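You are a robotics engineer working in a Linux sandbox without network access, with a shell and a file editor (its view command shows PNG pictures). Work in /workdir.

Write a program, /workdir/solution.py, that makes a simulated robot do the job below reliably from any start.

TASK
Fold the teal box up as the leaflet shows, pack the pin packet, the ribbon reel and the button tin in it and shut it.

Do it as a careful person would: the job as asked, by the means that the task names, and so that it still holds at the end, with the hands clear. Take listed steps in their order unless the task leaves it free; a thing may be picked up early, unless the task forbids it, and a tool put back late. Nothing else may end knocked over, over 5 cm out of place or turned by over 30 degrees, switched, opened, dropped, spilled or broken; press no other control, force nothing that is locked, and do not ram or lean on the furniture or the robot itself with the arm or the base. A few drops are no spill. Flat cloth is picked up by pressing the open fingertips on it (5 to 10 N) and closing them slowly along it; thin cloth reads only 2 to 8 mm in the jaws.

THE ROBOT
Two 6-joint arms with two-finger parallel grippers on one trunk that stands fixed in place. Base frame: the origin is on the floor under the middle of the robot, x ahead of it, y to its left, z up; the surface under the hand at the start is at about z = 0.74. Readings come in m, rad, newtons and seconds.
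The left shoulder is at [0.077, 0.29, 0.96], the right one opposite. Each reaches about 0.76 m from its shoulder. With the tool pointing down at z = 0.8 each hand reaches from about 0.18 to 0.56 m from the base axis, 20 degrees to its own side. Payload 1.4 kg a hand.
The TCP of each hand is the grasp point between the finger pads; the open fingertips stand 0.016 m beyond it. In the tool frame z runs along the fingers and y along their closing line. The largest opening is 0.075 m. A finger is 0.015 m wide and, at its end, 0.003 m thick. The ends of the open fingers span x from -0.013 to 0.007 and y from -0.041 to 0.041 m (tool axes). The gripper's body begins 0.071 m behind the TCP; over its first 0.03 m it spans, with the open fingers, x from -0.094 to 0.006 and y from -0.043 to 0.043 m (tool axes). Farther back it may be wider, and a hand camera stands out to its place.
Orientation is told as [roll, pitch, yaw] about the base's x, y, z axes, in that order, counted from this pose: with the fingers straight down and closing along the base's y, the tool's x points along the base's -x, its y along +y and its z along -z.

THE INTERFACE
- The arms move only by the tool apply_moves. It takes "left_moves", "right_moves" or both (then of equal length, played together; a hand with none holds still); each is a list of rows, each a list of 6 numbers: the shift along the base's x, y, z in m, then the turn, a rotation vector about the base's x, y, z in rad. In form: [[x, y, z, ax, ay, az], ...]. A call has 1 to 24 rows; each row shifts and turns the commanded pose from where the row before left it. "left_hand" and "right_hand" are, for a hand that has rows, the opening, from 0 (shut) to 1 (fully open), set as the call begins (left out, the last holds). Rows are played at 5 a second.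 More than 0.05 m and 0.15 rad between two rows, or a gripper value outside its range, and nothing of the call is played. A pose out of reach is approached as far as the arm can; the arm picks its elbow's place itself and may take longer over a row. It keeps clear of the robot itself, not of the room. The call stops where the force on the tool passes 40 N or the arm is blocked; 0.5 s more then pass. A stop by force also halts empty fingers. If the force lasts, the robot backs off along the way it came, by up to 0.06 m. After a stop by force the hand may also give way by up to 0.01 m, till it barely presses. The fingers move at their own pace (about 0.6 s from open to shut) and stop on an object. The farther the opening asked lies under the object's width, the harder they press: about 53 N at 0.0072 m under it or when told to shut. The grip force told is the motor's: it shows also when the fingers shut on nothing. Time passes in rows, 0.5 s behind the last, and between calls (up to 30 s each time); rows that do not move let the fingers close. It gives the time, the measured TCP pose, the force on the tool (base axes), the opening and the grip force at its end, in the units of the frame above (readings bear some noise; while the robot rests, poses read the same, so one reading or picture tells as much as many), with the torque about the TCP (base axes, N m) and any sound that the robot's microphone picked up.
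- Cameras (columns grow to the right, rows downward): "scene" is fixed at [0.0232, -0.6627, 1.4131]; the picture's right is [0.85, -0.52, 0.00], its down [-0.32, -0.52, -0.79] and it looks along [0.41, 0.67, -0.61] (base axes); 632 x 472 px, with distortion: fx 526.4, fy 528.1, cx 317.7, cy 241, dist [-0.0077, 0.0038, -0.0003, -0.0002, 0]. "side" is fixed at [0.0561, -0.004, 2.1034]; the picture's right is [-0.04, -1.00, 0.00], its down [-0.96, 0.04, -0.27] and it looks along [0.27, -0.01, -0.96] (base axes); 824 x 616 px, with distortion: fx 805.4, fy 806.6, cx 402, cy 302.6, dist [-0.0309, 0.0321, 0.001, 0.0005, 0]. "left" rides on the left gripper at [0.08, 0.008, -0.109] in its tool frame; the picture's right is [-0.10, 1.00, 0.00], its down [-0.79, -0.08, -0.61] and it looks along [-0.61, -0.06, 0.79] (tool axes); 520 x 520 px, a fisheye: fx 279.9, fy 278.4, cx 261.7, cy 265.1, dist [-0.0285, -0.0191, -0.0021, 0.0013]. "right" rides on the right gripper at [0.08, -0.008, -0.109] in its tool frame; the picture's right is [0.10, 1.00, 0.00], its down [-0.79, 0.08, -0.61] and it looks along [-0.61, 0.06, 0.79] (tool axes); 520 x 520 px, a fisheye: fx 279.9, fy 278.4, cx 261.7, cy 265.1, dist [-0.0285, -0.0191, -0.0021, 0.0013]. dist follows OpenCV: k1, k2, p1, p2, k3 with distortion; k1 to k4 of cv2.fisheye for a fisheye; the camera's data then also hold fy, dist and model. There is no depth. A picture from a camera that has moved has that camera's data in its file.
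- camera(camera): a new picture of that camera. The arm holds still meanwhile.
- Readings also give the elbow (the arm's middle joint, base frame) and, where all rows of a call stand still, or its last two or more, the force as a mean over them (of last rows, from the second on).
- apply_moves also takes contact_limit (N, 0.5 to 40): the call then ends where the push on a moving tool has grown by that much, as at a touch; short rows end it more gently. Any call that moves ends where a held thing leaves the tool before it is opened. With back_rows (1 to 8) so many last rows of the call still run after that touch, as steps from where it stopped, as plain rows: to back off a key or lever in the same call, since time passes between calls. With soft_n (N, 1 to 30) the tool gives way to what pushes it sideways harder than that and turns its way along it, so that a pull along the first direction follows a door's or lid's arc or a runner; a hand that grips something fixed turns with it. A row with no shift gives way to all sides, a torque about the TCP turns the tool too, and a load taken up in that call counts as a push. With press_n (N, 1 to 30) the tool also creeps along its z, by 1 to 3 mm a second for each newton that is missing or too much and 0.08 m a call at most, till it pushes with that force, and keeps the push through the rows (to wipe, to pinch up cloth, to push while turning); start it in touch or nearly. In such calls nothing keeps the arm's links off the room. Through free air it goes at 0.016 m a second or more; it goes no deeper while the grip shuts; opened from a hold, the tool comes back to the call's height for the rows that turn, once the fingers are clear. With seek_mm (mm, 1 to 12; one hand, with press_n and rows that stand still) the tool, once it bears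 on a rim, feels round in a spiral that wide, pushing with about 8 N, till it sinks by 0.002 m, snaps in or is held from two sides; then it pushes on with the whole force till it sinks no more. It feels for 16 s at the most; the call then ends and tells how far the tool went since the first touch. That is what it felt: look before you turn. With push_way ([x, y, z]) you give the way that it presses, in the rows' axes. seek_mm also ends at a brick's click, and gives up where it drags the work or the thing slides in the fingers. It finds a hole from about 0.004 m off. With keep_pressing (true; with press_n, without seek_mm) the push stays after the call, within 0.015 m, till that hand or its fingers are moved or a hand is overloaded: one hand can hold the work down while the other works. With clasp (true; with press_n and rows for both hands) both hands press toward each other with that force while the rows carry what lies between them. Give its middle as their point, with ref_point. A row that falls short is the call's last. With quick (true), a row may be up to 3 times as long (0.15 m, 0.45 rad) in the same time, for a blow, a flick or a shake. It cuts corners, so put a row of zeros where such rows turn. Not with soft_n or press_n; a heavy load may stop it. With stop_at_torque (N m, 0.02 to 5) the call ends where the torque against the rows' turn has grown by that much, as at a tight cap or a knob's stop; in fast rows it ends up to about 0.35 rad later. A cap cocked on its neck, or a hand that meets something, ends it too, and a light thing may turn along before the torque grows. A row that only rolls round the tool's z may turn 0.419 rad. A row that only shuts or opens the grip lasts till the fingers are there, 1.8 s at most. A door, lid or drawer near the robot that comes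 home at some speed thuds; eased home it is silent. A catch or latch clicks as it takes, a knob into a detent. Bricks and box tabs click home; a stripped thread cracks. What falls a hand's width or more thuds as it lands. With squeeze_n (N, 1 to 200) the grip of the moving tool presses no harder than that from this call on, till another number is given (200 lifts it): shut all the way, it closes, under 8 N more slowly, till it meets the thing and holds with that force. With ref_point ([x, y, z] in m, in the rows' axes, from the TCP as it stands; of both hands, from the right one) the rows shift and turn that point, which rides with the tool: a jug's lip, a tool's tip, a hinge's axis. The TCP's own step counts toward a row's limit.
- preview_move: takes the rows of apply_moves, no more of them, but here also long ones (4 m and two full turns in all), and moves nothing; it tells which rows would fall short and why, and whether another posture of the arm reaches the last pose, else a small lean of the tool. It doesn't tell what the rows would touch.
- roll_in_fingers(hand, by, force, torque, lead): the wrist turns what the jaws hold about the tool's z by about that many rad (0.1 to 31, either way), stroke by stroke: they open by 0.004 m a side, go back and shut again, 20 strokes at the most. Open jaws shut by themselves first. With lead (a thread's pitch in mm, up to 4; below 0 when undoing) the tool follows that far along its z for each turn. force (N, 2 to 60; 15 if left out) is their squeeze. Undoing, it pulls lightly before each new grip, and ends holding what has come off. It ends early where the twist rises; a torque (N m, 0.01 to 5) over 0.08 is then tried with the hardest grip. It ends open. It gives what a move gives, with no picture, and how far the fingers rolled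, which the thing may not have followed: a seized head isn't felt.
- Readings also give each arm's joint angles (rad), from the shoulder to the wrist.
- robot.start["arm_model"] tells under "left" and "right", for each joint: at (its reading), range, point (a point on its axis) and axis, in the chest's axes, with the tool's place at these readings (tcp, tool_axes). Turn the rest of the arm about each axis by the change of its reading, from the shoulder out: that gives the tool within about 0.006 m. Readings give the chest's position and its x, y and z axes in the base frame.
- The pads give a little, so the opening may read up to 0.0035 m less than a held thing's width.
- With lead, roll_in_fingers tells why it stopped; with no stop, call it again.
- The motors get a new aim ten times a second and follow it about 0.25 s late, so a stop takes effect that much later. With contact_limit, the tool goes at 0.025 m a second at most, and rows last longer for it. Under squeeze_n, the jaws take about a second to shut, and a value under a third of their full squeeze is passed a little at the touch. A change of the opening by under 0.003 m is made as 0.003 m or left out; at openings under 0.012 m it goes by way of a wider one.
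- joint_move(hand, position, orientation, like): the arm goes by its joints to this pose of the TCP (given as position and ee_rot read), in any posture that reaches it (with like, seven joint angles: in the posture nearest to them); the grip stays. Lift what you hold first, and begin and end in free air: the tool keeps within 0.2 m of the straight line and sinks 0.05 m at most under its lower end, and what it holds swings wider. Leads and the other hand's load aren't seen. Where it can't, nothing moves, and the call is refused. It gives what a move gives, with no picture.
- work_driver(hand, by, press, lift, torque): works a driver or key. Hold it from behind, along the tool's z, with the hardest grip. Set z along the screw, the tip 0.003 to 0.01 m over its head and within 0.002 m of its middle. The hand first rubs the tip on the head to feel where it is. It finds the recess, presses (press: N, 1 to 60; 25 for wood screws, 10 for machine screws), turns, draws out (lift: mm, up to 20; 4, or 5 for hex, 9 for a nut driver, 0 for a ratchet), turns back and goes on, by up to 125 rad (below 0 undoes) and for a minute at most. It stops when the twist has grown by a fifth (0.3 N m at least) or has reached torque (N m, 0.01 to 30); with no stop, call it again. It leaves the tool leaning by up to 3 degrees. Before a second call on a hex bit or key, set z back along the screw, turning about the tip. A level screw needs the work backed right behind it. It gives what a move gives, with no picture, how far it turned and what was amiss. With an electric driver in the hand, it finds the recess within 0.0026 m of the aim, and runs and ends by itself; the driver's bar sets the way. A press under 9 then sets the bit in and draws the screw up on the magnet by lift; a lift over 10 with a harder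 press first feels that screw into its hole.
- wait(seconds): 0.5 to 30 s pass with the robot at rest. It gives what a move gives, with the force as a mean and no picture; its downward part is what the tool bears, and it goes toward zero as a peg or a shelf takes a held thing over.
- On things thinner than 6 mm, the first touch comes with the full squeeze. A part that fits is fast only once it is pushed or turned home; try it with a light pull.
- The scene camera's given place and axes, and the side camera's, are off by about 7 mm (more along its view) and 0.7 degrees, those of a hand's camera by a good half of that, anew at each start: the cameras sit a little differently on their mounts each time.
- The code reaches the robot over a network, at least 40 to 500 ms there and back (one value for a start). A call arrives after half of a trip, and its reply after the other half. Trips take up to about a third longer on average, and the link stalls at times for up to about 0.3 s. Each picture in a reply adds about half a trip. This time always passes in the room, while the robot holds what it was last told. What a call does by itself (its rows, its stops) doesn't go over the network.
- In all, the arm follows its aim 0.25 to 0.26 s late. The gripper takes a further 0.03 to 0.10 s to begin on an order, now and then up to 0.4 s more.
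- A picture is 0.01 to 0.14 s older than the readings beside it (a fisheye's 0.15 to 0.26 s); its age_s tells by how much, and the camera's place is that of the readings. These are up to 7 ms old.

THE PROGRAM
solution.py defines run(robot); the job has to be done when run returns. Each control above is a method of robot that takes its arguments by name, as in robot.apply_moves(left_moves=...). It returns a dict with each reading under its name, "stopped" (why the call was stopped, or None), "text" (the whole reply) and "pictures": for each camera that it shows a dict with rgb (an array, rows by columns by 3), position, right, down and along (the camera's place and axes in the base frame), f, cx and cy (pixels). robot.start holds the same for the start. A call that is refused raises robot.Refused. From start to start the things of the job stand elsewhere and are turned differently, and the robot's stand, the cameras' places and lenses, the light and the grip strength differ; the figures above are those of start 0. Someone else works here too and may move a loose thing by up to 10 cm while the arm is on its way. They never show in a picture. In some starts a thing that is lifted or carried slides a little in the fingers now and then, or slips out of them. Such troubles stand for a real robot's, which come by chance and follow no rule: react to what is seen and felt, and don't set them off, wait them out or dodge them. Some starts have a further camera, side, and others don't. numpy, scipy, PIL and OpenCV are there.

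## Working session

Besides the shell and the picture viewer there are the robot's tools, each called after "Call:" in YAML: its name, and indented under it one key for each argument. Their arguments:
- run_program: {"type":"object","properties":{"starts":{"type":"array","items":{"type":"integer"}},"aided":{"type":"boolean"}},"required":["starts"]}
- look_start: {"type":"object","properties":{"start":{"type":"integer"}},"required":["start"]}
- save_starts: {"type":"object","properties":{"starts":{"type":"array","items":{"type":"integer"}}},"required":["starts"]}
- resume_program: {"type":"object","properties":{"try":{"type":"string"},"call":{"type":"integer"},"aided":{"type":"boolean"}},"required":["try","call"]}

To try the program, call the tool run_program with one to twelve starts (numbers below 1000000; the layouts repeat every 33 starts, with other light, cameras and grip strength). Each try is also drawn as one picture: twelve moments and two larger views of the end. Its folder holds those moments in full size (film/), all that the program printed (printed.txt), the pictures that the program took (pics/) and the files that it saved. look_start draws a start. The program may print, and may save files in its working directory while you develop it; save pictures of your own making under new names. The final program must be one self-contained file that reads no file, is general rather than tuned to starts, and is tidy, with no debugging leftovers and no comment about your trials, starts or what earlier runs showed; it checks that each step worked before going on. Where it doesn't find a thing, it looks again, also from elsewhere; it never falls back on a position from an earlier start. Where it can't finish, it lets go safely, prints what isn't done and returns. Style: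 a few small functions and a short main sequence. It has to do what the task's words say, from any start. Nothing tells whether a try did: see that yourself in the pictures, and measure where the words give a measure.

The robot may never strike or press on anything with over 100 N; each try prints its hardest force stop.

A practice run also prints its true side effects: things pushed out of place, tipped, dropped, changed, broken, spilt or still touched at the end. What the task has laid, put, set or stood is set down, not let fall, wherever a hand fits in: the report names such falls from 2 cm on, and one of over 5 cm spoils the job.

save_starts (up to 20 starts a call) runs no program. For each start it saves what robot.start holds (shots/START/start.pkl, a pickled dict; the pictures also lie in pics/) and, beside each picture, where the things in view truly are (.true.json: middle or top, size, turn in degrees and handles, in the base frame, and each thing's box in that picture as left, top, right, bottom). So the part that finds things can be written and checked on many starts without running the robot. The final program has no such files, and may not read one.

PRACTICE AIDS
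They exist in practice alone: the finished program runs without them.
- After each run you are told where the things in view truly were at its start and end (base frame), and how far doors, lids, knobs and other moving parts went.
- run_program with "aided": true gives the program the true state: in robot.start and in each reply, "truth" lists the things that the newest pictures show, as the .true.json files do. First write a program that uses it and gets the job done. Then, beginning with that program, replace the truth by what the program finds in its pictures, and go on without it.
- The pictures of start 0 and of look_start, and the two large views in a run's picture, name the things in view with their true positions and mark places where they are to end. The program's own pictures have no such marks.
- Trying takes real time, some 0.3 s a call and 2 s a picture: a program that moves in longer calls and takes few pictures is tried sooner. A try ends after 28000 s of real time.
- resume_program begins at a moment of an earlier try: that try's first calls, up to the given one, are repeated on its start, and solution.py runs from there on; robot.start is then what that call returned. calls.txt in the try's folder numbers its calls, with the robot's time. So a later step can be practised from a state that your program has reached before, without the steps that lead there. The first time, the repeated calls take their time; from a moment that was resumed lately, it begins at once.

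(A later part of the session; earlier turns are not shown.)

```bash
cd /workdir; cat src/b_arm.py
```

```text
# ---------------------------------------------------------------- arms

LIMITS = np.array([[-2.5, -1.536, 0.035, -1.536, -1.536, -2.059], [2.5, 2.059, 3.054, 1.536, 1.536, 2.059]])
AXES = np.array([Z, Y, Y, Y, X, Z])
LINKS = np.array([(20, 0, 0), (0, 0, 264), (-60, 0, 245), (0, 0, 74), (0, 0, 0), (44, 0, 166.3)])
STIFFNESS = 1000 * np.array([80.0, 80, 80, 10, 10, 10])   # N mm / rad
FRICTION = np.array([7.0, 21, 16, 15, 16, 15]) / 1000     # rad that a joint trails its command
OPEN = 75.0
TIP = np.array([0, 0, 16.0])
# Balls (x, y, z, radius) round a hand, in its tool frame.
HAND_BALLS = np.array([(x, y, -78, 27) for x in (-18, -70) for y in (-38, 0, 38)] + [
    (-44, 0, -125, 40), (-44, 0, -170, 42), (35, 0, -118, 22), (80, 0, -118, 28), (-24, 0, -40, 30), (-8, 0, -12, 15)])
FINGER_BALLS = np.array([(x, y, z, radius) for y in (-40, 40) for x, z, radius in ((-3, 7, 9), (-7, -12, 14), (-16, -38, 19))])


def pushing(tool, force, at=TIP, torque=(0, 0, 0)):
    """A stop of a route where the tool's point at pushes with a force."""
    return tool, np.r_[force, np.cross(tool[:3, :3] @ at, force) + torque]


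def split(stop):
    return stop if isinstance(stop, tuple) else (stop, np.zeros(6))


def clearance(these, those):
    return (np.linalg.norm(these[:, None, :3] - those[:, :3], axis=-1) - these[:, 3:] - those[:, 3]).min()


def hand_at(point, along, closing, at=TIP):
    """The tool pose that has its point at there, with the fingers along one way and closing along another."""
    z = unit(along)
    y = unit(closing - z * (z @ closing))
    rotation = np.c_[np.cross(y, z), y, z]
    return pose(point - rotation @ at, rotation)


class Arm:
    """Kinematics of one arm, with what is known of its friction and of its reading's error."""

    def __init__(self, name, start):
        self.name = name
        self.base = 1000 * np.array(start["chest position"]) + (60, 300 if name == "left" else -300, 0)
        self.error, self.mount, self.holds = np.zeros(6), None, False
        self.cargo = np.zeros((0, 3))       # the lower corners of a held thing, in the tool frame
        self.read(start)
        self.begin_at(self.joints)

    def begin_at(self, joints):
        self.aim, self.sent, self.command = joints.copy(), joints.copy(), self.forward(joints)
        self.way, self.load, self.trail = np.zeros(6), np.zeros(6), np.array([FRICTION, -FRICTION])
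        self.adrift = False

    def read(self, reply):
        rotation = Rotation.from_euler("xyz", reply[self.name + "_ee_rot"]).as_matrix() @ DOWN
        self.joints = self.solve(pose(1000 * np.array(reply[self.name + "_position"]), rotation))[0]
        self.gap = 1000 * reply[self.name + "_finger_gap"]

    def chain(self, joints):
        """The point and the axis of each joint, and the tool's pose."""
        points, axes, rotation = [self.base], [], np.eye(3)
        for axis, link, angle in zip(AXES, LINKS, joints):
            axes.append(rotation @ axis)
            rotation = rotation @ turn(axis * angle)
            points.append(points[-1] + rotation @ link)
        return np.array(points[:-1]), np.array(axes), pose(points[-1], rotation)

    def forward(self, joints):
        return self.chain(joints)[2]

    def solve(self, tool):
        """Joint angles for a tool pose, and how far (rad) they keep from their limits."""
        x, y, z = carry(tool, -LINKS[5]) - self.base
        swivel = np.arctan2(y, x)
        wrist = turn(-swivel * Z) @ tool[:3, :3]
        pitch = np.arctan2(wrist[0, 2], wrist[2, 2]) % (2 * np.pi)
        out, up = np.hypot(x, y) - LINKS[0, 0] - LINKS[3, 2] * np.sin(pitch), z - LINKS[3, 2] * np.cos(pitch)
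        upper, fore = np.linalg.norm(LINKS[1:3], axis=1)
        stretch = (out ** 2 + up ** 2 - upper ** 2 - fore ** 2) / (2 * upper * fore)
        bend = np.arccos(np.clip(stretch, -1, 1))
        shoulder = np.arctan2(out, up) - np.arctan2(fore * np.sin(bend), upper + fore * np.cos(bend))
        elbow = bend - np.arctan2(LINKS[2, 0], LINKS[2, 2])
        joints = np.array([swivel, shoulder, elbow, pitch - shoulder - elbow,
                           -np.arcsin(np.clip(wrist[1, 2], -1, 1)), np.arctan2(wrist[1, 0], wrist[1, 1])])
        return joints, min((joints - LIMITS[0]).min(), (LIMITS[1] - joints).min(), 2 * (0.98 - stretch))

    def in_reach(self, tool):
        """A pose in free air, drawn in toward the arm's base if it lies too far out."""
        toward = unit((self.base - tool[:3, 3]) * (X + Y))
        return next((near for length in range(0, 100, 8) if self.solve(near := pose(length * toward) @ tool)[1] > 0), tool)

    def balls(self, joints, hand=HAND_BALLS):
        points, _, tool = self.chain(joints)
        return np.r_[np.c_[carry(tool, hand[:, :3]), hand[:, 3]], np.c_[np.linspace(points[2], points[3], 6), [42] * 6]]

    def lowest(self, tool):
        """The height of the open fingertips, or of what they hold."""
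        return carry(tool, np.r_[TIP + np.outer((-0.5, 0.5), OPEN * Y), self.cargo])[:, 2].min()

    def off_stand(self, balls):
        """How far some balls keep from the robot's stand."""
        x, y, z = (balls[:, :3] - self.base).T
        stand = np.linalg.norm(np.maximum([x - 115, np.abs(balls[:, 1]) - 435, z + 48], 0), axis=0)
        column = np.hypot(np.hypot(x, y), np.maximum(z - 80, 0)) - 65
        return (np.minimum(stand, column) - balls[:, 3]).min() - 8

    def kept_off(self, tool):
        """A pose in free air, pushed ahead if it lies too near the stand."""
        aheads = (pose(length * X) @ tool for length in range(0, 70, 7))
        return next((ahead for ahead in aheads if self.off_stand(self.balls(self.solve(ahead)[0])) > 0), tool)

    def room(self, stops, obstacles):
        """How far (rad, or their like) a route keeps from the joints' ends, the robot's stand and some balls."""
        least = np.inf
        for stop in stops:
            joints, room = self.solve(split(stop)[0])
            balls = self.balls(joints)
            least = min(least, room, self.off_stand(balls) / 150, clearance(balls, obstacles) / 150)
        return least

    def where(self):
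        return self.forward(self.joints + self.error)

    def goal(self):
        return self.forward(self.aim + self.error)

    def bending(self, tool, load):
        """How far the joints give under a load, and the share of it that the robot lets the command lead by."""
        points, axes, _ = self.chain(self.solve(tool)[0])
        levers = np.cross(axes, tool[:3, 3] - points)
        bend = (levers @ load[:3] + axes @ load[3:]) / STIFFNESS
        return bend, 1 / max(1, np.linalg.norm(bend @ axes) / 0.29, np.linalg.norm(bend @ levers) / 112)

    def missing_force(self):
        """The force at the fingertips that would bring them from where they are to their goal."""
        points, axes, tool = self.chain(self.joints + self.error)
        levers = np.cross(axes, carry(tool, TIP) - points)
        return np.linalg.solve(levers.T @ (levers / STIFFNESS[:, None]), carry(self.goal(), TIP) - carry(tool, TIP))

    def row(self, target, load):
        """The row that brings the tool to a true pose, where it exerts load (force, torque about the TCP)."""
        aim = self.solve(target)[0] - self.error
        self.way = np.clip(self.way + (aim - self.aim) / 0.001, -1, 1)
        self.aim, self.load = aim, load
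        lead = np.where(self.way > 0, self.trail[0], self.trail[1]) * np.abs(self.way)
        bend, share = self.bending(target, load)
        self.sent = np.clip(aim + lead + share * bend, LIMITS[0] + 0.01, LIMITS[1] - 0.01)
        command = self.forward(self.sent)
        step, self.command = step_between(self.command, command), command
        return step * [0.001, 0.001, 0.001, 1, 1, 1]

    def learn_friction(self, before):
        moved = self.joints - before
        for side, ran in enumerate([(moved > 0.004) & (self.way > 0.99), (moved < -0.004) & (self.way < -0.99)]):
            change = np.clip(self.sent - self.joints - self.trail[side], -0.008, 0.008)
            self.trail[side] += 0.4 * change * ran

    def line(self, stops, speed=15.0):
        """Rows along straight lines through stops, each a pose or a (pose, load); speed is in mm a row."""
        here, load, path = self.goal(), self.load, []
        for stop in stops:
            target, push = split(stop)
            count = 1 + int(max(distance(here, target), 3 * np.linalg.norm((push - load)[:3])) / speed)
            path += [(between(here, target, k / count), load + (push - load) * k / count)
                     for k in range(1, count + 1)]
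            here, load = target, push
        return path

    def swing(self, start, target):
        """Poses through free air that turn each joint evenly, keep off the stand and never sink under the lower end."""
        first, last = self.solve(start)[0], self.solve(target)[0]
        floor = min(self.lowest(start), self.lowest(target))
        count = 2 + int(max(np.abs(last - first).max() / 0.13, np.linalg.norm((target - start)[:3, 3]) / 40))
        tools = [self.kept_off(self.forward(joints)) for joints in np.linspace(first, last, count)[1:-1]] + [target]
        highs = [raised(tool, max(0, floor - self.lowest(tool))) for tool in tools]
        return [high if self.solve(high)[1] > 0 else tool for tool, high in zip(tools, highs)]

    def flight(self, target, over, obstacles):
        """Poses from over the hand to over a target, with the fingertips so high at least, and clear of some balls."""
        def room(tool):
            return clearance(self.balls(self.solve(tool)[0], np.r_[HAND_BALLS, FINGER_BALLS]), obstacles)

        options = []
        for height in TABLE + over + np.arange(0, 190, 25):
            start, end = (self.in_reach(raised(tool, max(0, height - self.lowest(tool)))) for tool in (self.goal(), target))
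            tools = [start] + self.swing(start, end)
            if not options or min(self.solve(tool)[1] for tool in tools) > 0:
                options.append((min(10, *map(room, tools)), tools))
        return max(options, key=lambda option: option[0])[1]


class Rig:
    """Both arms and their cameras."""

    def __init__(self, robot):
        self.robot, self.reply, self.clicks = robot, robot.start, 0
        self.arms = {name: Arm(name, robot.start) for name in HANDS}

    def take_in(self, reply):
        self.reply, self.clicks = reply, self.clicks + ("click" in reply["text"])
        for arm in self.arms.values():
            arm.read(reply)

    def play(self, hand, path, gap=None, rest=0, free=False, slips=3, **options):
        """Run a list of (pose, load), one a row; free tells that the hand touches nothing on the way.

        Card that slides between the fingers stops a call; unless the hand is to hold it, the move goes on.
        """
        arm, rows = self.arms[hand], []
        if min(arm.solve(tool)[1] for tool, _ in path) < -0.03:
            raise NoRoom(f"a pose is out of the {hand} hand's reach")
        for tool, load in path:
            step = arm.row(tool, load)
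            parts = 1 + int(max(np.linalg.norm(step[:3]) / 0.048, np.linalg.norm(step[3:]) / 0.145))
            rows += [(step / parts).tolist()] * parts
        rows += [[0.0] * 6] * rest
        if gap is not None:
            options[hand + "_hand"], arm.holds = float(np.clip(gap / OPEN, 0, 1)), False
        before = arm.joints
        for first in range(0, len(rows), 24):
            self.take_in(self.robot.apply_moves(**{hand + "_moves": rows[first:first + 24]}, **options))
            short = re.findall(r"short by ([\d.]+) m", self.reply["text"])
            arm.adrift |= bool(short)
            if why := self.reply["stopped"] or any(float(length) > 0.004 for length in short) and "out of reach":
                self.take_stop(hand)
                if arm.holds or not slips or "left the tool" not in why:
                    raise (NoRoom if short else Trouble)(f"a move was cut short: {why}")
                left = path[np.argmin([distance(arm.where(), tool) for tool, _ in path]):]
                return self.play(hand, arm.line(left[:1], 8) + left[1:], gap, rest, slips=slips - 1, **options)
        if free:
            arm.learn_friction(before)

    def take_stop(self, hand):
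        """A stop ends the push of both hands; one that was holding the box down does so again."""
        arm, other = self.arms[hand], self.arms[HANDS[hand == "left"]]
        arm.begin_at(arm.joints)
        arm.adrift, load = True, other.load
        if self.reply["stopped"]:
            other.begin_at(other.joints)
            other.adrift = True
            if load.any():
                self.move(other.name, (other.goal(), load), rest=1)

    def move(self, hand, *stops, speed=15.0, **options):
        self.play(hand, self.arms[hand].line(stops, speed), **options)

    def insist(self, hand, way, most, slack):
        """Go through (stop, gap) against a load that is not well known: what one falls short by is added at the next."""
        arm, extra = self.arms[hand], np.zeros(3)
        for stop, gap in way:
            tool, load = split(stop)
            self.move(hand, (tool, load + pushing(tool, extra)[1]), gap=gap, speed=8, rest=1)
            if (carry(arm.where(), TIP) - carry(tool, TIP))[2] > slack:
                raise Trouble("a finger has come down on something")
            extra += 0.5 * arm.missing_force()
            extra *= most / max(most, np.linalg.norm(extra))

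    def grip(self, hand, gap, squeeze=200, rest=0):
        """Work the fingers where the hand is, and tell how far they stay apart."""
        arm = self.arms[hand]
        self.play(hand, [(arm.goal(), arm.load)], gap, rest, squeeze_n=squeeze)
        arm.holds = gap == 0
        return arm.gap

    def wait(self, seconds):
        self.take_in(self.robot.wait(seconds=seconds))

    def settle(self, hand, within=2.0):
        """Creep in free air till the readings agree with the goal."""
        arm = self.arms[hand]
        target = arm.goal()
        if arm.adrift:
            self.realign(hand)
        for _ in range(3):
            if distance(arm.where(), target) < within:
                return
            short, arm.aim = arm.sent - arm.joints, arm.joints.copy()
            for side, stuck in enumerate([short > arm.trail[0], short < arm.trail[1]]):
                arm.trail[side] += np.clip(short - arm.trail[side], -0.008, 0.008) * stuck
            self.move(hand, target, speed=6, rest=1, free=True)

    def realign(self, hand):
        """After a stop the robot's command is not known exactly: set it anew."""
        arm = self.arms[hand]
        tool = arm.forward(arm.aim)
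        angles = Rotation.from_matrix(tool[:3, :3] @ DOWN).as_euler("xyz")
        try:
            reply = self.robot.joint_move(hand=hand, position=(tool[:3, 3] / 1000).tolist(), orientation=angles.tolist())
        except self.robot.Refused:
            return
        self.take_in(reply)
        arm.begin_at(arm.aim)
```

```bash
cd /workdir; cat src/h_fold.py
```

```text
# ---------------------------------------------------------------- moving and holding the box

# Stations: the box's place, the spot by which the left hand holds it down there, and how far that hand leans.
FOLDING, PACKING = ((380, -350, -17), (10, 276, 3), 45), ((400, -165, -180), (0, -10, 3), 45)
CLOSING = (PACKING[0], (3, -25, CARD + TALL), 51)
TURNING = np.array([435.0, -295.0, 0])      # where its middle is while it is turned round


def survey(job):
    """Find the box and the goods, and learn the arms' errors on the way."""
    job.lookout("left", 0)
    job.find_box("right")
    job.lookout("right", 1)
    job.look("right")
    job.park("right")
    find_goods(job)
    job.park("left")


def find_goods(job):
    arm, scores = job.arms["left"], dict.fromkeys(SIZES, 0.6)
    for index in range(len(LOOKOUTS["left"])):
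        job.lookout("left", index)
        job.look("left")
        for name in SIZES:
            score, place = see_thing(name, job.picture, arm.where() @ arm.mount, np.array([470, 100, TABLE + 16]), 300)
            if score > scores[name]:
                scores[name] = score
                job.found(name, place)
        if index and len(job.goods) == len(SIZES):
            job.tray = np.array([place[:2, 3] for place in job.goods.values()])
            return
    raise Trouble("not all the goods are to be seen")


def clear_of_tray(job, place):
    """A place for the box, swung round the right arm's base till it keeps off the tray."""
    base = job.arms["right"].base
    for angle in range(0, -16, -1):
        box = job.box.moved(np.r_[carry(about(base, spin(Z, angle)), np.r_[place[:2], 0])[:2], place[2] + angle])
        if np.linalg.norm(outline_points(box)[:, None, :2] - job.tray, axis=-1).min() > 110:
            break
    return box


def way_to(box, goal):
    """Boxes along the way to a goal; a wide turn is made where there is room for it."""
    ends = [np.r_[carry(end.frame(), MIDDLE)[:2], end.place[2]] for end in (box, goal)]
    if abs(ends[1][2] - ends[0][2]) > 30:
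        spot = np.array([TURNING[0], min(TURNING[1], ends[1][1])])
        ends[1:1] = [np.r_[spot, ends[0][2] + share * (ends[1][2] - ends[0][2])] for share in (0.15, 0.8)]
    marks = [mark for a, b in zip(ends, ends[1:])
             for mark in np.linspace(a, b, 2 + int(np.abs((b - a) / [20, 20, 7]).max()))[1:]]
    return [box] + [centred(box, mark, mark[2]) for mark in marks]


def wall_grip(box, name, along, flip, lean):
    """The hand that pinches a wall from above, leaning along it."""
    if name == "front":
        return box.frame() @ hand_at(np.array([along, -73.2, 22]), spin(Y, lean) @ -Z, Y * flip)
    wall = box.bent({name: np.clip(box.angles[name], 80, 96)}).panels()[name]
    return wall @ hand_at(np.array([along, 22, 0]), spin(Z, lean) @ -Y, Z * flip)


def dragging_way(job, boxes, grip):
    """The hand's poses at some boxes, as far as it can follow them."""
    tools = (wall_grip(box, *grip) for box in boxes)
    return list(takewhile(lambda tool: job.room("right", [tool, raised(tool, 50)]) > 0.04, tools))


def dragging_grip(job, box, goal):
    """The grip that brings a box farthest toward a goal, and the share of the way that it does."""
    boxes, best = way_to(box, goal), (None, 0)
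    walls = [name for name in ("front", *SIDES) if box.angles[name] > (38 if name in SIDES else 80)]
    for lean, along, name, flip in product((0, -20, 20), (0, -25, 25), walls, (1, -1)):
        share = (len(dragging_way(job, boxes, (name, along, flip, lean))) - 1) / (len(boxes) - 1)
        if share > best[1]:
            best = (name, along, flip, lean), share
        if share == 1:
            break
    return best


def drag(job, goal):
    """Take the box by a wall and bring it as far toward a goal as that grip allows."""
    grip, share = dragging_grip(job, job.box, goal)
    if not share:
        raise Trouble("the box is out of reach")
    job.hover("right", raised(wall_grip(job.box, *grip), 50), gap=OPEN)
    boxes = way_to(job.box, goal)
    tools = dragging_way(job, boxes, grip) or [wall_grip(job.box, *grip)]
    out = 14 + 43 * cos(job.box.angles[grip[0]])      # how far beyond its crease a finger gets past the wall
    aside = pose(max(0, out - OPEN / 2) * job.box.hinge(grip[0])[:3, 1]) @ tools[0]
    job.move("right", raised(aside, 40), aside, gap=max(45, 2 * out), speed=12)
    job.move("right", tools[0], gap=45, speed=4)
    if not 1 < job.grip("right", 0) < 14:
        raise Trouble("the wall is not between the fingers")
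    job.move("right", *[raised(tool, 3) for tool in tools], tools[-1], speed=25, rest=1)
    job.box = boxes[len(tools) - 1]
    job.grip("right", 45)
    job.move("right", raised(tools[-1], 55), gap=OPEN, rest=1, free=True)


def bring(job, place):
    goal = clear_of_tray(job, place)
    if distance(job.box.frame(), goal.frame()) > 18:
        job.park("left")
    if not job.repeat(lambda: drag(job, goal), lambda: distance(job.box.frame(), goal.frame()) < 18, 6):
        raise Trouble("the box could not be brought into reach")


def hold_down(job, spot, slant):
    """Press the left hand's two fingertips on a spot, given in the box's frame, and leave them there."""
    arm, corner = job.arms["left"], np.array([6, 0, 16.0])
    goods = np.array([np.r_[thing[:3, 3] - 25 * Z, 45] for thing in job.goods.values()])

    def tool(lean, twist):
        point = carry(job.box.frame(), spot)
        return leaning(point, arm.base - point, lean, corner, twist)

    def step():
        square = (heading(job.box.frame()[:3, 1]) - heading(arm.base - carry(job.box.frame(), spot)) + 90) % 180 - 90
        options = [(lean, np.clip(square, -most, most)) for lean in (slant, slant - 4, slant - 8)
                   for most in (50, 40, 30, 20, 10, 0)]
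        option = job.choose("left", [option for option in options if arm.room([tool(*option)], goods) > 0] or options,
                            lambda *option: [tool(*option), raised(tool(*option), 65)])
        job.hover("left", raised(tool(*option), 65), gap=OPEN)
        force = 11.5 * arm.bending(*pushing(tool(*option), -13 * Z, corner))[1]
        job.move("left", tool(*option), pushing(tool(*option), -force * Z, corner), speed=12, rest=1)
        if carry(arm.where(), corner)[2] > TABLE + spot[2] + 9:
            raise Trouble("the left hand has met something")
        job.seen_from = "left"

    job.park("right")
    if not job.repeat(step, lambda: arm.load.any() and job.seen_from == "left", 4, "left"):
        raise Trouble("the box could not be held down")


def steady(job):
    """See to it that the box is at its station and held down there."""
    if job.station:
        (place, spot, lean), arm = job.station, job.arms["left"]
        off = np.linalg.norm((carry(arm.where(), TIP) - carry(job.box.frame(), spot))[:2])
        strayed = distance(job.box.frame(), clear_of_tray(job, place).frame()) > (18 if job.cramped else 48)
        job.cramped = False
        if strayed or not arm.load.any():
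            bring(job, place)
        if strayed or not arm.load.any() or off > 16:
            hold_down(job, spot, lean)


# ---------------------------------------------------------------- creasing

ROLL = 31.0


class Clamp:
    """The right hand astride a crease: one finger pins the card inside it, the other one lifts the panel."""

    def __init__(self, box, name, along, flip):
        self.name, self.line, self.flip = name, box.hinge(name) @ pose(along * X), flip
        self.width, self.angle = free_edge(box, name)
        self.edge = self.width * cos(self.angle)
        self.inside = min({"rim": 34, "front": 36}.get(name, 50), 68 - self.edge)

    def at(self, gap, roll, height=0.0, down=0.0, outer=0.0, inward=0.0):
        """Roll lifts the outer finger. The hand presses down and inward (N); the outer fingertip takes outer of it."""
        rotation = spin(X, roll) @ np.c_[np.cross(Y * self.flip, -Z), Y * self.flip, -Z]
        pin = TIP - self.flip * (gap + 2.7) / 2 * Y
        tool = self.line @ pose(np.array([0, -self.inside - 1.35, height + CARD / 2]) - rotation @ pin, rotation)
        return pushing(tool, -down * Z - inward * self.line[:3, 1], pin, -self.line[:3, 0] * outer * gap * cos(roll))

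    def floor(self):
        return self.inside + {"rim": 22, "front": 34}.get(self.name, 4)

    def route(self):
        return [self.at(OPEN, -2, 60), self.at(OPEN, -2), self.at(50, ROLL, down=27)]

    def follow(self, arm):
        """Go on from where the pin finger has got to."""
        pin = carry(inverse(self.line) @ arm.where(), TIP - self.flip * (arm.gap + 2.7) / 2 * Y)
        shift = pin[1] + self.inside + 1.35
        self.line = self.line @ pose(shift * Y)
        return shift


def free_edge(box, name):
    """How far from its crease, and at what angle, the edge lies by which a panel is lifted."""
    frames = box.panels()
    points = ([carry(frames["inner"], (0, 39.9, 0)), carry(frames["inner"], (0, 0, -2))] if name in ROLLED
              else [carry(frames[name], (0, OUTLINES[name][:, 1].max(), 0))])
    _, out, up = max(carry(inverse(box.hinge(name)), points), key=lambda point: point[1])
    return np.hypot(out, up), heading((out, up))


def lifting_way(width, inside, angle, limit):
    """Rows of (panel's angle, roll, gap) in which the outer pad keeps its hold on the rising edge."""
    above_tip, way = max(0, width * sin(angle) - 1), []
    for now in np.arange(angle, limit):
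        edge = np.array([inside + width * cos(now) + 1.35 * sin(now), width * sin(now) - 1.35 * cos(now) - 1.35])
        roll = heading(edge) - np.degrees(np.arcsin(min(1, above_tip / np.linalg.norm(edge))))
        if roll > ROLL or now > 86 + roll:
            break
        row = np.array([now, roll, np.sqrt(max(edge @ edge - above_tip ** 2, 1))])
        if len(way) > 1 and np.abs((row - way[-2])[1:] / [4, 2.2]).max() < 1:
            way.pop()
        way.append(row)
    return way


def clamp_options(name):
    if name in ROLLED:
        return [(-16 * flip, flip) for flip in (1, -1)]
    middle = {"left wing": 10, "right wing": -10}.get(name, 0)
    return [(middle + shift, flip) for shift in ((0, -20, 20, -40, 40) if name in SIDES else (0, -15, 15))
            for flip in (1, -1)]


def level(job, clamp):
    """Stand both fingertips down and take from the readings what the arm's error is there."""
    arm, line = job.arms["right"], clamp.line
    for _ in range(3):
        job.move("right", clamp.at(OPEN, -2, down=16, outer=8), speed=12, rest=1)
        tool = inverse(line) @ arm.where()
        tip, skew = carry(tool, TIP), -2.06 - np.degrees(np.arcsin(tool[2, 1] * clamp.flip))
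        if abs(skew) > 8 or abs(tip[2]) > 9:
            raise Trouble("the fingertips have not come down as they should")
        arm.error = arm.solve(line @ pose(-tip[2] * Z) @ about(tip, spin(X, skew)) @ tool)[0] - arm.joints
        if abs(skew) < 1.5 and abs(tip[2]) < 3:
            return


def catch_edge(job, clamp):
    """Close the fingers till the outer one has come to rest against the edge of a low panel."""
    arm = job.arms["right"]
    job.move("right", clamp.at(OPEN, -2, down=19, outer=2.5, inward=2), speed=12)
    clamp.follow(arm)
    for attempt in range(5):
        gap = arm.gap
        job.move("right", clamp.at(gap - 3, -2, down=27 if attempt else 19, outer=2.5, inward=6 if attempt else 3),
                 gap=30, squeeze_n=17 if attempt else 11, speed=14)
        if abs(clamp.follow(arm) + arm.gap - gap) < 2 and attempt:
            break
    if arm.gap < clamp.edge + 8:
        raise Trouble("the outer finger has missed the edge")


def close_in(job, clamp):
    """Stand astride a crease and close the fingers as far as the panel lets them."""
    low = clamp.angle < 25 and clamp.name != "front"
    if low or clamp.name == "rim":
        level(job, clamp)
    if low:
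        catch_edge(job, clamp)
    else:
        job.move("right", clamp.at(OPEN, -2, down=21, outer=2.5, inward=2), speed=12)
        job.move("right", clamp.at(60, -2, down=24, inward=4), gap=clamp.floor(), squeeze_n=14, speed=6, rest=3)
        clamp.follow(job.arms["right"])


def roll_up(job, clamp, way, floor, squeeze=17):
    """Go through rows of (roll, gap, lifting force) while the fingers close to floor, and tell the last roll."""
    job.play("right", [clamp.at(gap, roll, down=27, outer=-lift, inward=5) for roll, gap, lift in way],
             floor, rest=1, squeeze_n=squeeze)
    return way[-1][0]


def lift_edge(job, clamp, peak, hold):
    """Roll the hand so that the panel rises, and tell the angle that it reaches and the hand's roll."""
    arm = job.arms["right"]
    if clamp.angle < 25 or arm.gap > 58:
        way = lifting_way(clamp.width, arm.gap - clamp.edge, clamp.angle, peak)
        rows = [(roll, gap, 6 * cos(now) * min(1, (now - clamp.angle) / 25)) for now, roll, gap in way]
        reached, roll = way[-1][0], roll_up(job, clamp, rows, way[-1][2] - 3)
    else:
        roll = ROLL if peak > 90 else 5
        reached = 90 + roll_up(job, clamp, np.linspace((0, arm.gap, 0), (roll, arm.gap, -3), 8), clamp.inside * cos(roll) - 1)
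    if peak > 90 + ROLL and clamp.angle > 25 and clamp.inside > 41 and arm.gap < clamp.inside + 8:
        press_over(job, clamp, peak, hold)
        reached = peak
    rest = max(clamp.angle, 0.66 * reached - 12)
    return {"inner": 1.1 * rest} if clamp.name == "rim" else {clamp.name: rest}, roll


def erect_rim(job, clamp):
    """Press the outer finger flat on the inner wall and lift it by its root, so that the crease below it gives."""
    arm, shut = job.arms["right"], clamp.inside + 8
    roll_up(job, clamp, np.linspace((0, arm.gap, 0), (0, shut, 2), 5), shut - 5)
    clamp.follow(arm)
    roll_up(job, clamp, np.linspace((2, arm.gap, 6), (7, arm.gap, 14), 4), shut - 12, 30)
    roll_up(job, clamp, np.linspace((7, arm.gap, 14), (14, shut - 6, 14), 5), shut - 12, 30)
    roll_up(job, clamp, np.linspace((14, arm.gap, 12), (ROLL, shut - 12, 0), 7), shut - 16, 20)
    job.wait(4)
    return {"rim": 42, "inner": 38}, ROLL


def crease_rim(job, clamp):
    return lift_edge(job, clamp, 170, 0) if clamp.angle < 25 else erect_rim(job, clamp)


def lift_front(job, clamp):
    """Bring the front wall up by the curl at its top."""
    arm, front = job.arms["right"], job.box.angles["front"]
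    roll = np.interp(front, [0, 30], [ROLL, 18])
    floor = (clamp.inside + 10) * cos(roll) + 47 * sin(roll)
    roll_up(job, clamp, np.linspace((0, arm.gap, 0), (roll, floor, 2), 8), floor - 2)
    job.wait(2)
    return {"front": front + 12}, roll


def press_over(job, clamp, peak, hold):
    """With the outer fingertip, press a panel that is past upright further over, and keep it there a while."""
    lever = clamp.inside * sin(ROLL) + 1
    tips = [np.array([clamp.inside + lever * cos(now) + 1.35 * sin(now), lever * sin(now) - 1.35 * cos(now) - 1.35])
            for now in np.linspace(90 + ROLL, peak, 4)]
    job.move("right", *[clamp.at(np.linalg.norm(tip), heading(tip), down=26, outer=outer, inward=7)
                        for tip, outer in zip(tips, (3, 7, 9, 9))],
             gap=np.linalg.norm(tips[-1]), squeeze_n=14, speed=8, rest=2)
    job.wait(hold)
    clamp.follow(job.arms["right"])
    job.move("right", clamp.at(job.arms["right"].gap, ROLL, down=14), speed=25)


def stroke(job, name, bend, *how):
    """Stand astride a crease, bend its panel on as far as one grip takes it, and let go."""
    steady(job)
    arm = job.arms["right"]
    option = job.choose("right", clamp_options(name), lambda *option: Clamp(job.box, name, *option).route())
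    job.hover("right", Clamp(job.box, name, *option).route()[0][0], gap=OPEN)
    clamp = Clamp(job.box, name, *option)
    job.unsure = ROLLED if name in ROLLED else [name]
    aside = pose(max(0, clamp.inside + clamp.edge - 59) * clamp.line[:3, 1])
    job.move("right", aside @ clamp.at(OPEN, -2, 55)[0], aside @ clamp.at(OPEN, -2, 12)[0], clamp.at(OPEN, -2, 12),
             speed=20, gap=OPEN, rest=1, free=True)
    job.settle("right", 3.5)
    job.move("right", clamp.at(OPEN, -2, -1), speed=7)
    close_in(job, clamp)
    expected, roll = bend(job, clamp, *how)
    job.box = job.box.bent(expected)
    clamp.follow(arm)
    job.move("right", clamp.at(0.7 * arm.gap + 0.3 * OPEN, 0.9 * roll, down=12), clamp.at(OPEN, 0.6 * roll, down=10),
             clamp.at(OPEN, 5, down=6), clamp.at(OPEN, 5), gap=OPEN, squeeze_n=200, speed=25)
    job.move("right", clamp.at(OPEN, -2, 60), speed=20, rest=1, free=True)


def crease_up(job, name, enough, peak=154, hold=12):
    """Crease a panel, stroke by stroke, till it stands by itself at enough degrees."""
    job.repeat(lambda: stroke(job, name, lift_edge, peak, hold), lambda: job.box.angles[name] >= enough, 7)
    if job.box.angles[name] < enough - 10:
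        raise Trouble(f"the {name} does not stay folded")


def fold_sides(job):
    """Raise one side where the blank lies, take the blank by it to the right hand, and raise the other."""
    def ease(name):
        routes = [Clamp(job.box, name, *option).route() for option in clamp_options(name)]
        lift = max(10 * min(job.room("right", route), 0.05) + job.arms["right"].bending(*route[-1])[1] for route in routes)
        return lift + min(0.6, 3 * dragging_grip(job, job.box.bent({name: 60}), clear_of_tray(job, FOLDING[0]))[1])

    first, second = sorted(SIDES, key=ease, reverse=True)
    job.station = None
    crease_up(job, first, 55)
    job.station = FOLDING
    crease_up(job, second, 81)
    crease_up(job, first, 81)


# ---------------------------------------------------------------- ears and front wall

def ear_grip(box, name, angle, flip, lean, twist=0.0):
    """The hand that pinches an ear from above, leaning toward its root, and twists it inward with twist (N mm)."""
    ear = box.bent({PANELS[name][0]: 89, name: angle}).panels()[name]
    down = -np.sign(ear[2, 0]) * X
    tool = ear @ hand_at(3 * down + 42 * Y, cos(lean) * down + sin(lean) * Y, Z * flip)
    return pushing(tool, np.zeros(3), torque=twist * ear[:3, 0])


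def bend_ear(job, name):
    def arc(first, last, grip, twist=0.0):
        return [ear_grip(job.box, name, angle, *grip, twist) for angle in np.linspace(first, last, 9)]

    steady(job)
    start = max(job.box.angles[name], 14)
    top, *grip = job.choose("right", [(top, flip, lean) for top in (155, 150, 145, 135) for lean in (0, -12, 12)
                                      for flip in (1, -1)], lambda top, *grip: arc(start, top, grip))
    job.hover("right", raised(ear_grip(job.box, name, start, *grip)[0], 55), gap=OPEN)
    tool, job.unsure = ear_grip(job.box, name, start, *grip)[0], [name]
    job.move("right", raised(tool, 40), tool, speed=12)
    if not 1 < job.grip("right", 0) < 5:
        raise Trouble("the ear is not between the fingers")
    job.move("right", *arc(start, top, grip, 230), speed=25, rest=1)
    job.wait(12 if "front" in name else 5)
    job.move("right", *arc(top, 0.59 * top, grip, 20), speed=25)
    job.box = job.box.bent({name: 0.58 * top})
    job.grip("right", 25)
    job.move("right", raised(job.arms["right"].goal(), 35))
    job.move("right", raised(job.arms["right"].goal(), 22), gap=OPEN, rest=1, free=True)


def fold_ears(job):
    for name, enough in (("right back ear", 76), ("left back ear", 76), ("right front ear", 84), ("left front ear", 84)):
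        if not job.repeat(lambda: bend_ear(job, name), lambda: job.box.angles[name] >= enough, 3):
            if job.box.angles[name] < enough - 10:
                raise Trouble(f"the {name} does not stay folded")


def astride(box, flip, tip, lean, gap, inward=0.0, down=0.0):
    """A hand astride the front wall, with its outer fingertip at (y, z) of the box and leaning out to the front."""
    rotation, frame, outer = spin(X, lean), box.frame(), TIP - flip * gap / 2 * Y
    tool = frame @ hand_at(np.r_[0.0, tip], rotation @ -Z, rotation @ Y * flip, outer)
    return pushing(tool, inward * frame[:3, 1] - down * Z), gap


def curl_of(box):
    return box.angles["rim"] + box.angles["inner"]


def rolling_way(box, flip):
    """The outer finger pushes the front wall upright; the inner one goes round the inner wall and folds it down."""
    def point(name, local, **angles):
        return carry(Box(np.zeros(3), box.angles).bent(angles).panels()[name], local)[1:] - (0, TABLE)

    def push(front, force, off=0.0):
        y, z = min(point("inner", (0, 0, -2), front=front), point("front", (0, 43, -CARD / 2), front=front), key=lambda p: p[0])
        return astride(box, flip, (y - off, np.clip(z - 11, 12, 36)), 0, OPEN, force, min(force, 2.5))

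    def fold(curl, height, inward, down):
        rim = np.interp(curl, [first, 180], [box.angles["rim"], 80])
        tip = np.array([-75.5, height])
        span = point("inner", (0, 28, -CARD / 2), front=92, rim=rim, inner=curl - rim) - tip
        return astride(box, flip, tip, heading(span), np.linalg.norm(span), inward, down)

    front, first = box.angles["front"], min(curl_of(box), 140)
    way = [push(front, 0, off=8)]
    way += [push(front + share * (92 - front), 1.5 + 1.5 * share) for share in (0.3, 0.6, 0.85, 1)]
    way += [astride(box, flip, (-75.5, 36), lean, gap, 4, 2.5) for lean, gap in ((45, OPEN), (48, 62), (46, 50))]
    return way + [fold(*row) for row in [(first, 36, 2.5, 2.5), (100, 36, 1.5, 4), (115, 32, 1.5, 5.5), (130, 27, 2, 6), (150, 23, 2.5, 6)]
                  if row[0] >= first]


def roll_front(job):
    """Roll the front wall over the ears, pinch both walls, and wipe the inner one down till its tabs click home."""
    def at(height, gap, inward=0.0, down=0.0, inner=-68.5):
        return astride(job.box, flip, (inner - gap, height), 0, gap, inward, down)[0]

    steady(job)
    flip, = job.choose("right", [(1,), (-1,)], lambda flip: [stop for stop, _ in rolling_way(job.box, flip)])
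    job.hover("right", raised(rolling_way(job.box, flip)[0][0][0], 70), gap=OPEN, over=85)
    ((start, _), _), *way = rolling_way(job.box, flip)
    job.unsure, clicks = ROLLED, job.clicks
    job.move("right", raised(start, 65), raised(start, 30), squeeze_n=25, rest=1, free=True)
    job.settle("right")
    job.move("right", start, speed=10)
    job.box = job.box.bent({"front": 50, "rim": 38, "inner": 55})
    job.insist("right", way, most=9, slack=9)
    job.move("right", at(19, 10, 3, 5), gap=0, squeeze_n=50, speed=4, rest=3)
    if job.clicks == clicks and job.arms["right"].gap < 15:
        job.move("right", at(19, 10, -10, 5), speed=12)
        job.move("right", at(19, 19, -11, 5), gap=19, rest=1)
        if job.clicks == clicks:
            job.move("right", at(17, 19, -11, 14), speed=8, rest=1)
    if job.arms["right"].gap < 22:
        job.box = job.box.bent(LOCKED)
    job.move("right", at(20, 30, inner=-58), gap=30, squeeze_n=200, speed=25)
    job.move("right", at(22, OPEN, inner=-28), gap=OPEN)
    job.move("right", at(95, OPEN, inner=-28), rest=1, free=True)


def press_home(job, force):
    """Press on the top of the rolled wall, over its tabs."""
    def tool(flip):
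        return job.box.frame() @ hand_at(np.array([0, -71, 47.0]), -Z, X * flip)

    steady(job)
    flip, = job.choose("right", [(1,), (-1,)], lambda flip: [tool(flip), raised(tool(flip), 45)])
    job.hover("right", raised(tool(flip), 45), gap=OPEN)
    job.move("right", raised(tool(flip), 10), rest=1, free=True)
    job.settle("right")
    job.move("right", tool(flip), pushing(tool(flip), -force * Z), speed=9, rest=3)
    job.move("right", tool(flip), raised(tool(flip), 45), rest=1)


def fold_front(job):
    """Crease the inner wall, the wall's top and the front wall till a finger can push it, and roll it in."""
    def step():
        nonlocal lifts
        if job.box.angles["front"] < 8 and curl_of(job.box) < 68:
            stroke(job, "rim", crease_rim)
        elif job.box.angles["front"] < (37 if lifts < 3 else 29):
            stroke(job, "front", lift_front)
            lifts += 1
        else:
            lifts = min(lifts, 2)
            roll_front(job)

    lifts = 0
    if not job.repeat(step, lambda: job.box.angles["front"] > 80, 14):
        raise Trouble("the front wall does not stay rolled in")
    for force in (18, 26, 30):
        job.repeat(lambda: press_home(job, force), lambda: job.clicks, 1)
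    if job.box.angles["front"] < 80:
        raise Trouble("the front wall's tabs do not catch")
```

```bash
cd /workdir; cat src/g_job.py src/j_main.py
```

```text
# ---------------------------------------------------------------- keeping track

BIAS = np.array([0.012, 0.012, 0.012, 0.05, 0.05, 0.05])         # rad that a joint's reading may be off throughout
PLAY = np.array([0.003, 0.005, 0.005, 0.012, 0.012, 0.012])      # and what a posture may add to that
# Places to look from: the fingertips' x, y and height, and the hand's lean and twist.
LOOKOUTS = {"left": [(300, 220, 240, 15, 0), (340, 90, 240, 22, 35), (570, 40, 190, 35, 0), (580, 240, 190, 35, 0),
                     (260, 330, 240, 10, -35), (400, 180, 240, 35, 0)],
            "right": [(290, -200, 240, 15, 0), (330, -360, 240, 15, 50), (300, -60, 240, 15, -35), (400, -260, 240, 35, 0),
                      (570, -90, 190, 35, 0)]}
PARKS = {"left": pose([250, 420, 960], DOWN), "right": pose([250, -420, 960], DOWN)}


def leaning(point, toward, lean, at=TIP, twist=0.0):
    """A hand that leans toward a side with its camera under it, and is then twisted about the vertical."""
    toward = unit(toward * (X + Y))
    tool = hand_at(point, -sin(lean) * toward - cos(lean) * Z, np.cross(toward, Z), at)
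    return about(np.asarray(point, float), spin(Z, twist)) @ tool


class Job(Rig):
    """The rig with what it has seen: the box, the goods and the errors of its own readings."""

    def __init__(self, robot):
        super().__init__(robot)
        self.box, self.unsure, self.tray = Box((420, -150, -90)), (), None
        self.loose, self.boxed = {}, {}      # where the goods were seen, and where in the box
        self.bias, self.doubt = np.zeros(12), np.diag(np.r_[BIAS, BIAS, 30, 30, 10] ** 2)
        self.station = None      # where the box is to be worked on, and how it is held down there
        self.cramped = False     # whether a hand has found no room since the box was last put there
        self.shut_at = None      # where the box was when its lid went home
        self.seen_from, self.picture, self.mount_miss = None, None, dict.fromkeys(HANDS, np.inf)

    @property
    def goods(self):
        return {**self.loose, **{name: self.box.frame() @ place for name, place in self.boxed.items()}}

    def found(self, name, place):
        self.loose[name], self.boxed[name] = place, inverse(self.box.frame()) @ place
        if not self.box.holds(place[:3, 3]):
            del self.boxed[name]

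    def take_in(self, reply):
        super().take_in(reply)
        self.seen_from = None

    def shoot(self, hand):
        """Take a picture; while the fingers are open it also tells how the camera is mounted."""
        arm, self.picture = self.arms[hand], View(self.robot.camera(camera=hand)["pictures"][hand])
        if self.mount_miss[hand] > 0.3 and arm.gap > OPEN - 1:
            mount, miss = find_mount(self.picture, hand)
            if miss < self.mount_miss[hand]:
                arm.mount, self.mount_miss[hand] = mount, miss
        return self.picture

    def look(self, hand, reach=120, turns=40):
        """Look at the box with a hand's camera and tell whether it was made out."""
        arm, view = self.arms[hand], self.shoot(hand)
        own = np.arange(6) + 6 * HANDS.index(hand)
        bias, spread = self.bias[own], np.sqrt(np.diag(self.doubt)[own] + PLAY ** 2)

        def camera_at(error):
            return arm.forward(arm.joints + error) @ arm.mount

        score, *sight = see_box(self.box, view, camera_at, bias, spread, self.unsure)
        if score < 0.75:
            box = search_box(self.box, view, camera_at(bias), reach, np.arange(-turns, turns + 1, 4))
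            box = search_box(box, view, camera_at(bias), 30, np.arange(-6, 7, 2))
            better, *other = see_box(box, view, camera_at, bias, spread, self.unsure)
            if better > max(score + 0.1, 0.55):
                score, sight, self.box = better, other, box
        if score < 0.5:
            return False
        arm.error = self.absorb(own, *sight)
        self.unsure, self.seen_from = (), hand
        return True

    def absorb(self, own, angles, angle_spreads, stiffness, pull):
        """Weigh a sight against what was known, for a box that lay still, shifted a little or was moved."""
        mean = np.r_[self.bias, self.box.place, np.zeros(6), angles]
        unit_rows = np.eye(len(mean))
        to_state = np.r_[unit_rows[own] + unit_rows[15:21], unit_rows[12:15], unit_rows[21:]]
        stiffness, pull = to_state.T @ stiffness @ to_state, to_state.T @ (pull - stiffness @ to_state @ mean)
        trials = []
        for shift in (1, 7, 40):
            prior = block_diag(self.doubt + np.diag(np.r_[[0] * 12, shift, shift, shift / 2.5] ** 2),
                               np.diag(np.r_[PLAY, angle_spreads] ** 2))
            gain = unit_rows + stiffness @ prior
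            doubt = prior @ np.linalg.inv(gain)
            trials.append((pull @ doubt @ pull - np.linalg.slogdet(gain)[1], doubt))
        doubt = max(trials, key=lambda trial: trial[0])[1]
        mean = mean + doubt @ pull
        self.bias, self.doubt, self.box = mean[:12], doubt[:15, :15], box_of(to_state @ mean)
        self.box.place[2] = (self.box.place[2] + 290) % 360 - 290
        return (to_state @ mean)[:6]

    def travel(self, hand, target, over=65, **options):
        """Go through free air to a pose, with the fingertips at least so high over the table on the way."""
        arm = self.arms[hand]
        target = arm.in_reach(target)
        if distance(arm.goal(), target) > 35:
            skin = skin_points(self.box)
            skin[:, 3] = 0.09 * (skin[:, 2] - TABLE)
            start, *tools = arm.flight(target, over, skin)
            if distance(arm.goal(), start) > 8:
                self.move(hand, start, speed=25)
            if arm.adrift:
                self.realign(hand)
            self.play(hand, [split(tool) for tool in tools], rest=1, free=True, **options)
        if distance(arm.goal(), target) > 0.1:
            self.move(hand, target, rest=1, free=True, **options)
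        self.settle(hand)

    def lookout(self, hand, index):
        x, y, height, lean, twist = LOOKOUTS[hand][index]
        point = np.array([x, y, TABLE + height])
        self.travel(hand, leaning(point, self.arms[hand].base - point, lean, twist=twist), gap=OPEN, squeeze_n=200)

    def find_box(self, hand):
        """Look for the box from high up, from one place after another."""
        for index in range(len(LOOKOUTS[hand])):
            self.lookout(hand, index)
            if self.look(hand, reach=240, turns=180):
                return
        raise Trouble("the box is not to be seen")

    def see(self, hand):
        if not self.look(hand):
            self.find_box(hand)

    def hover(self, hand, target, **options):
        """Go to a pose over the box and look; if the box is not where it was, the step has to be planned anew."""
        before = self.box.frame()
        if self.seen_from != hand or distance(self.arms[hand].goal(), target) > 30:
            self.travel(hand, target, **options)
            self.see(hand)
        if distance(before, self.box.frame()) > 25 or distance(self.arms[hand].goal(), target) > 45:
            raise Trouble("the box has moved")

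    def room(self, hand, stops):
        other = self.arms[HANDS[hand == "left"]]
        return self.arms[hand].room(stops, other.balls(other.joints + other.error) + [0, 0, 0, 12])

    def choose(self, hand, options, route):
        """The first of some options whose route has ample room, else the one with the most."""
        arm = self.arms[hand]

        def merit(index):
            stops = route(*options[index])
            twist = abs(arm.solve(split(stops[0])[0])[0][5] - arm.joints[5])
            return min(self.room(hand, stops), 0.2) - 0.1 * index / len(options) - 0.02 * twist

        best = options[max(range(len(options)), key=merit)]
        if self.room(hand, route(*best)) < -0.02:
            raise NoRoom(f"the {hand} hand has no room for a step")
        return best

    def let_go(self, hand):
        """Stop pushing, open the fingers and draw the hand away; over the box's floor it goes straight up."""
        arm = self.arms[hand]
        here = arm.where()
        away = raised(here, 25) if hand == "left" or self.boxed and arm.lowest(here) < TABLE + 40 else drawn_back(here, 25)
        for stop in (here, away, raised(away, 45)):
            try:
                self.move(hand, arm.in_reach(stop), gap=OPEN, squeeze_n=200, speed=25)
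            except Trouble:
                continue

    def park(self, hand):
        arm = self.arms[hand]
        if arm.load.any():
            self.let_go(hand)
        if distance(arm.goal(), PARKS[hand]) > 30:
            self.travel(hand, PARKS[hand], gap=OPEN)

    def repeat(self, step, done, tries, hand="right"):
        """Do a step till it is seen to be done, and tell whether it is."""
        for _ in range(tries):
            if done():
                return True
            try:
                step()
            except Trouble as trouble:
                self.note(trouble)
                self.cramped |= isinstance(trouble, NoRoom)
                if self.seen_from != hand:
                    self.let_go(hand)
            if self.seen_from != hand:
                self.see(hand)
        return done()

    def note(self, trouble):
        print("trying again:", trouble)


# ---------------------------------------------------------------- the job

STEPS = {"finding the box and the goods": survey, "folding the side walls": fold_sides, "folding the ears": fold_ears,
         "locking the front wall": fold_front, "folding the back wall and the lid": fold_lid, "packing": pack,
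         "shutting the box": shut}


def attempt(job, step, tries):
    """Do a step, anew if it fails, and tell whether it was done."""
    for _ in range(tries):
        try:
            step(job)
            return True
        except (Trouble, job.robot.Refused) as trouble:
            job.note(trouble)
            for hand in HANDS:
                job.let_go(hand)
    return False


def run(robot):
    job = Job(robot)
    for index, step in enumerate(STEPS.values()):
        if not attempt(job, step, 2):
            print("Not done:", ", ".join(list(STEPS)[index:]))
            break
    for hand in HANDS:
        attempt(job, lambda job: job.park(hand), 2)
```

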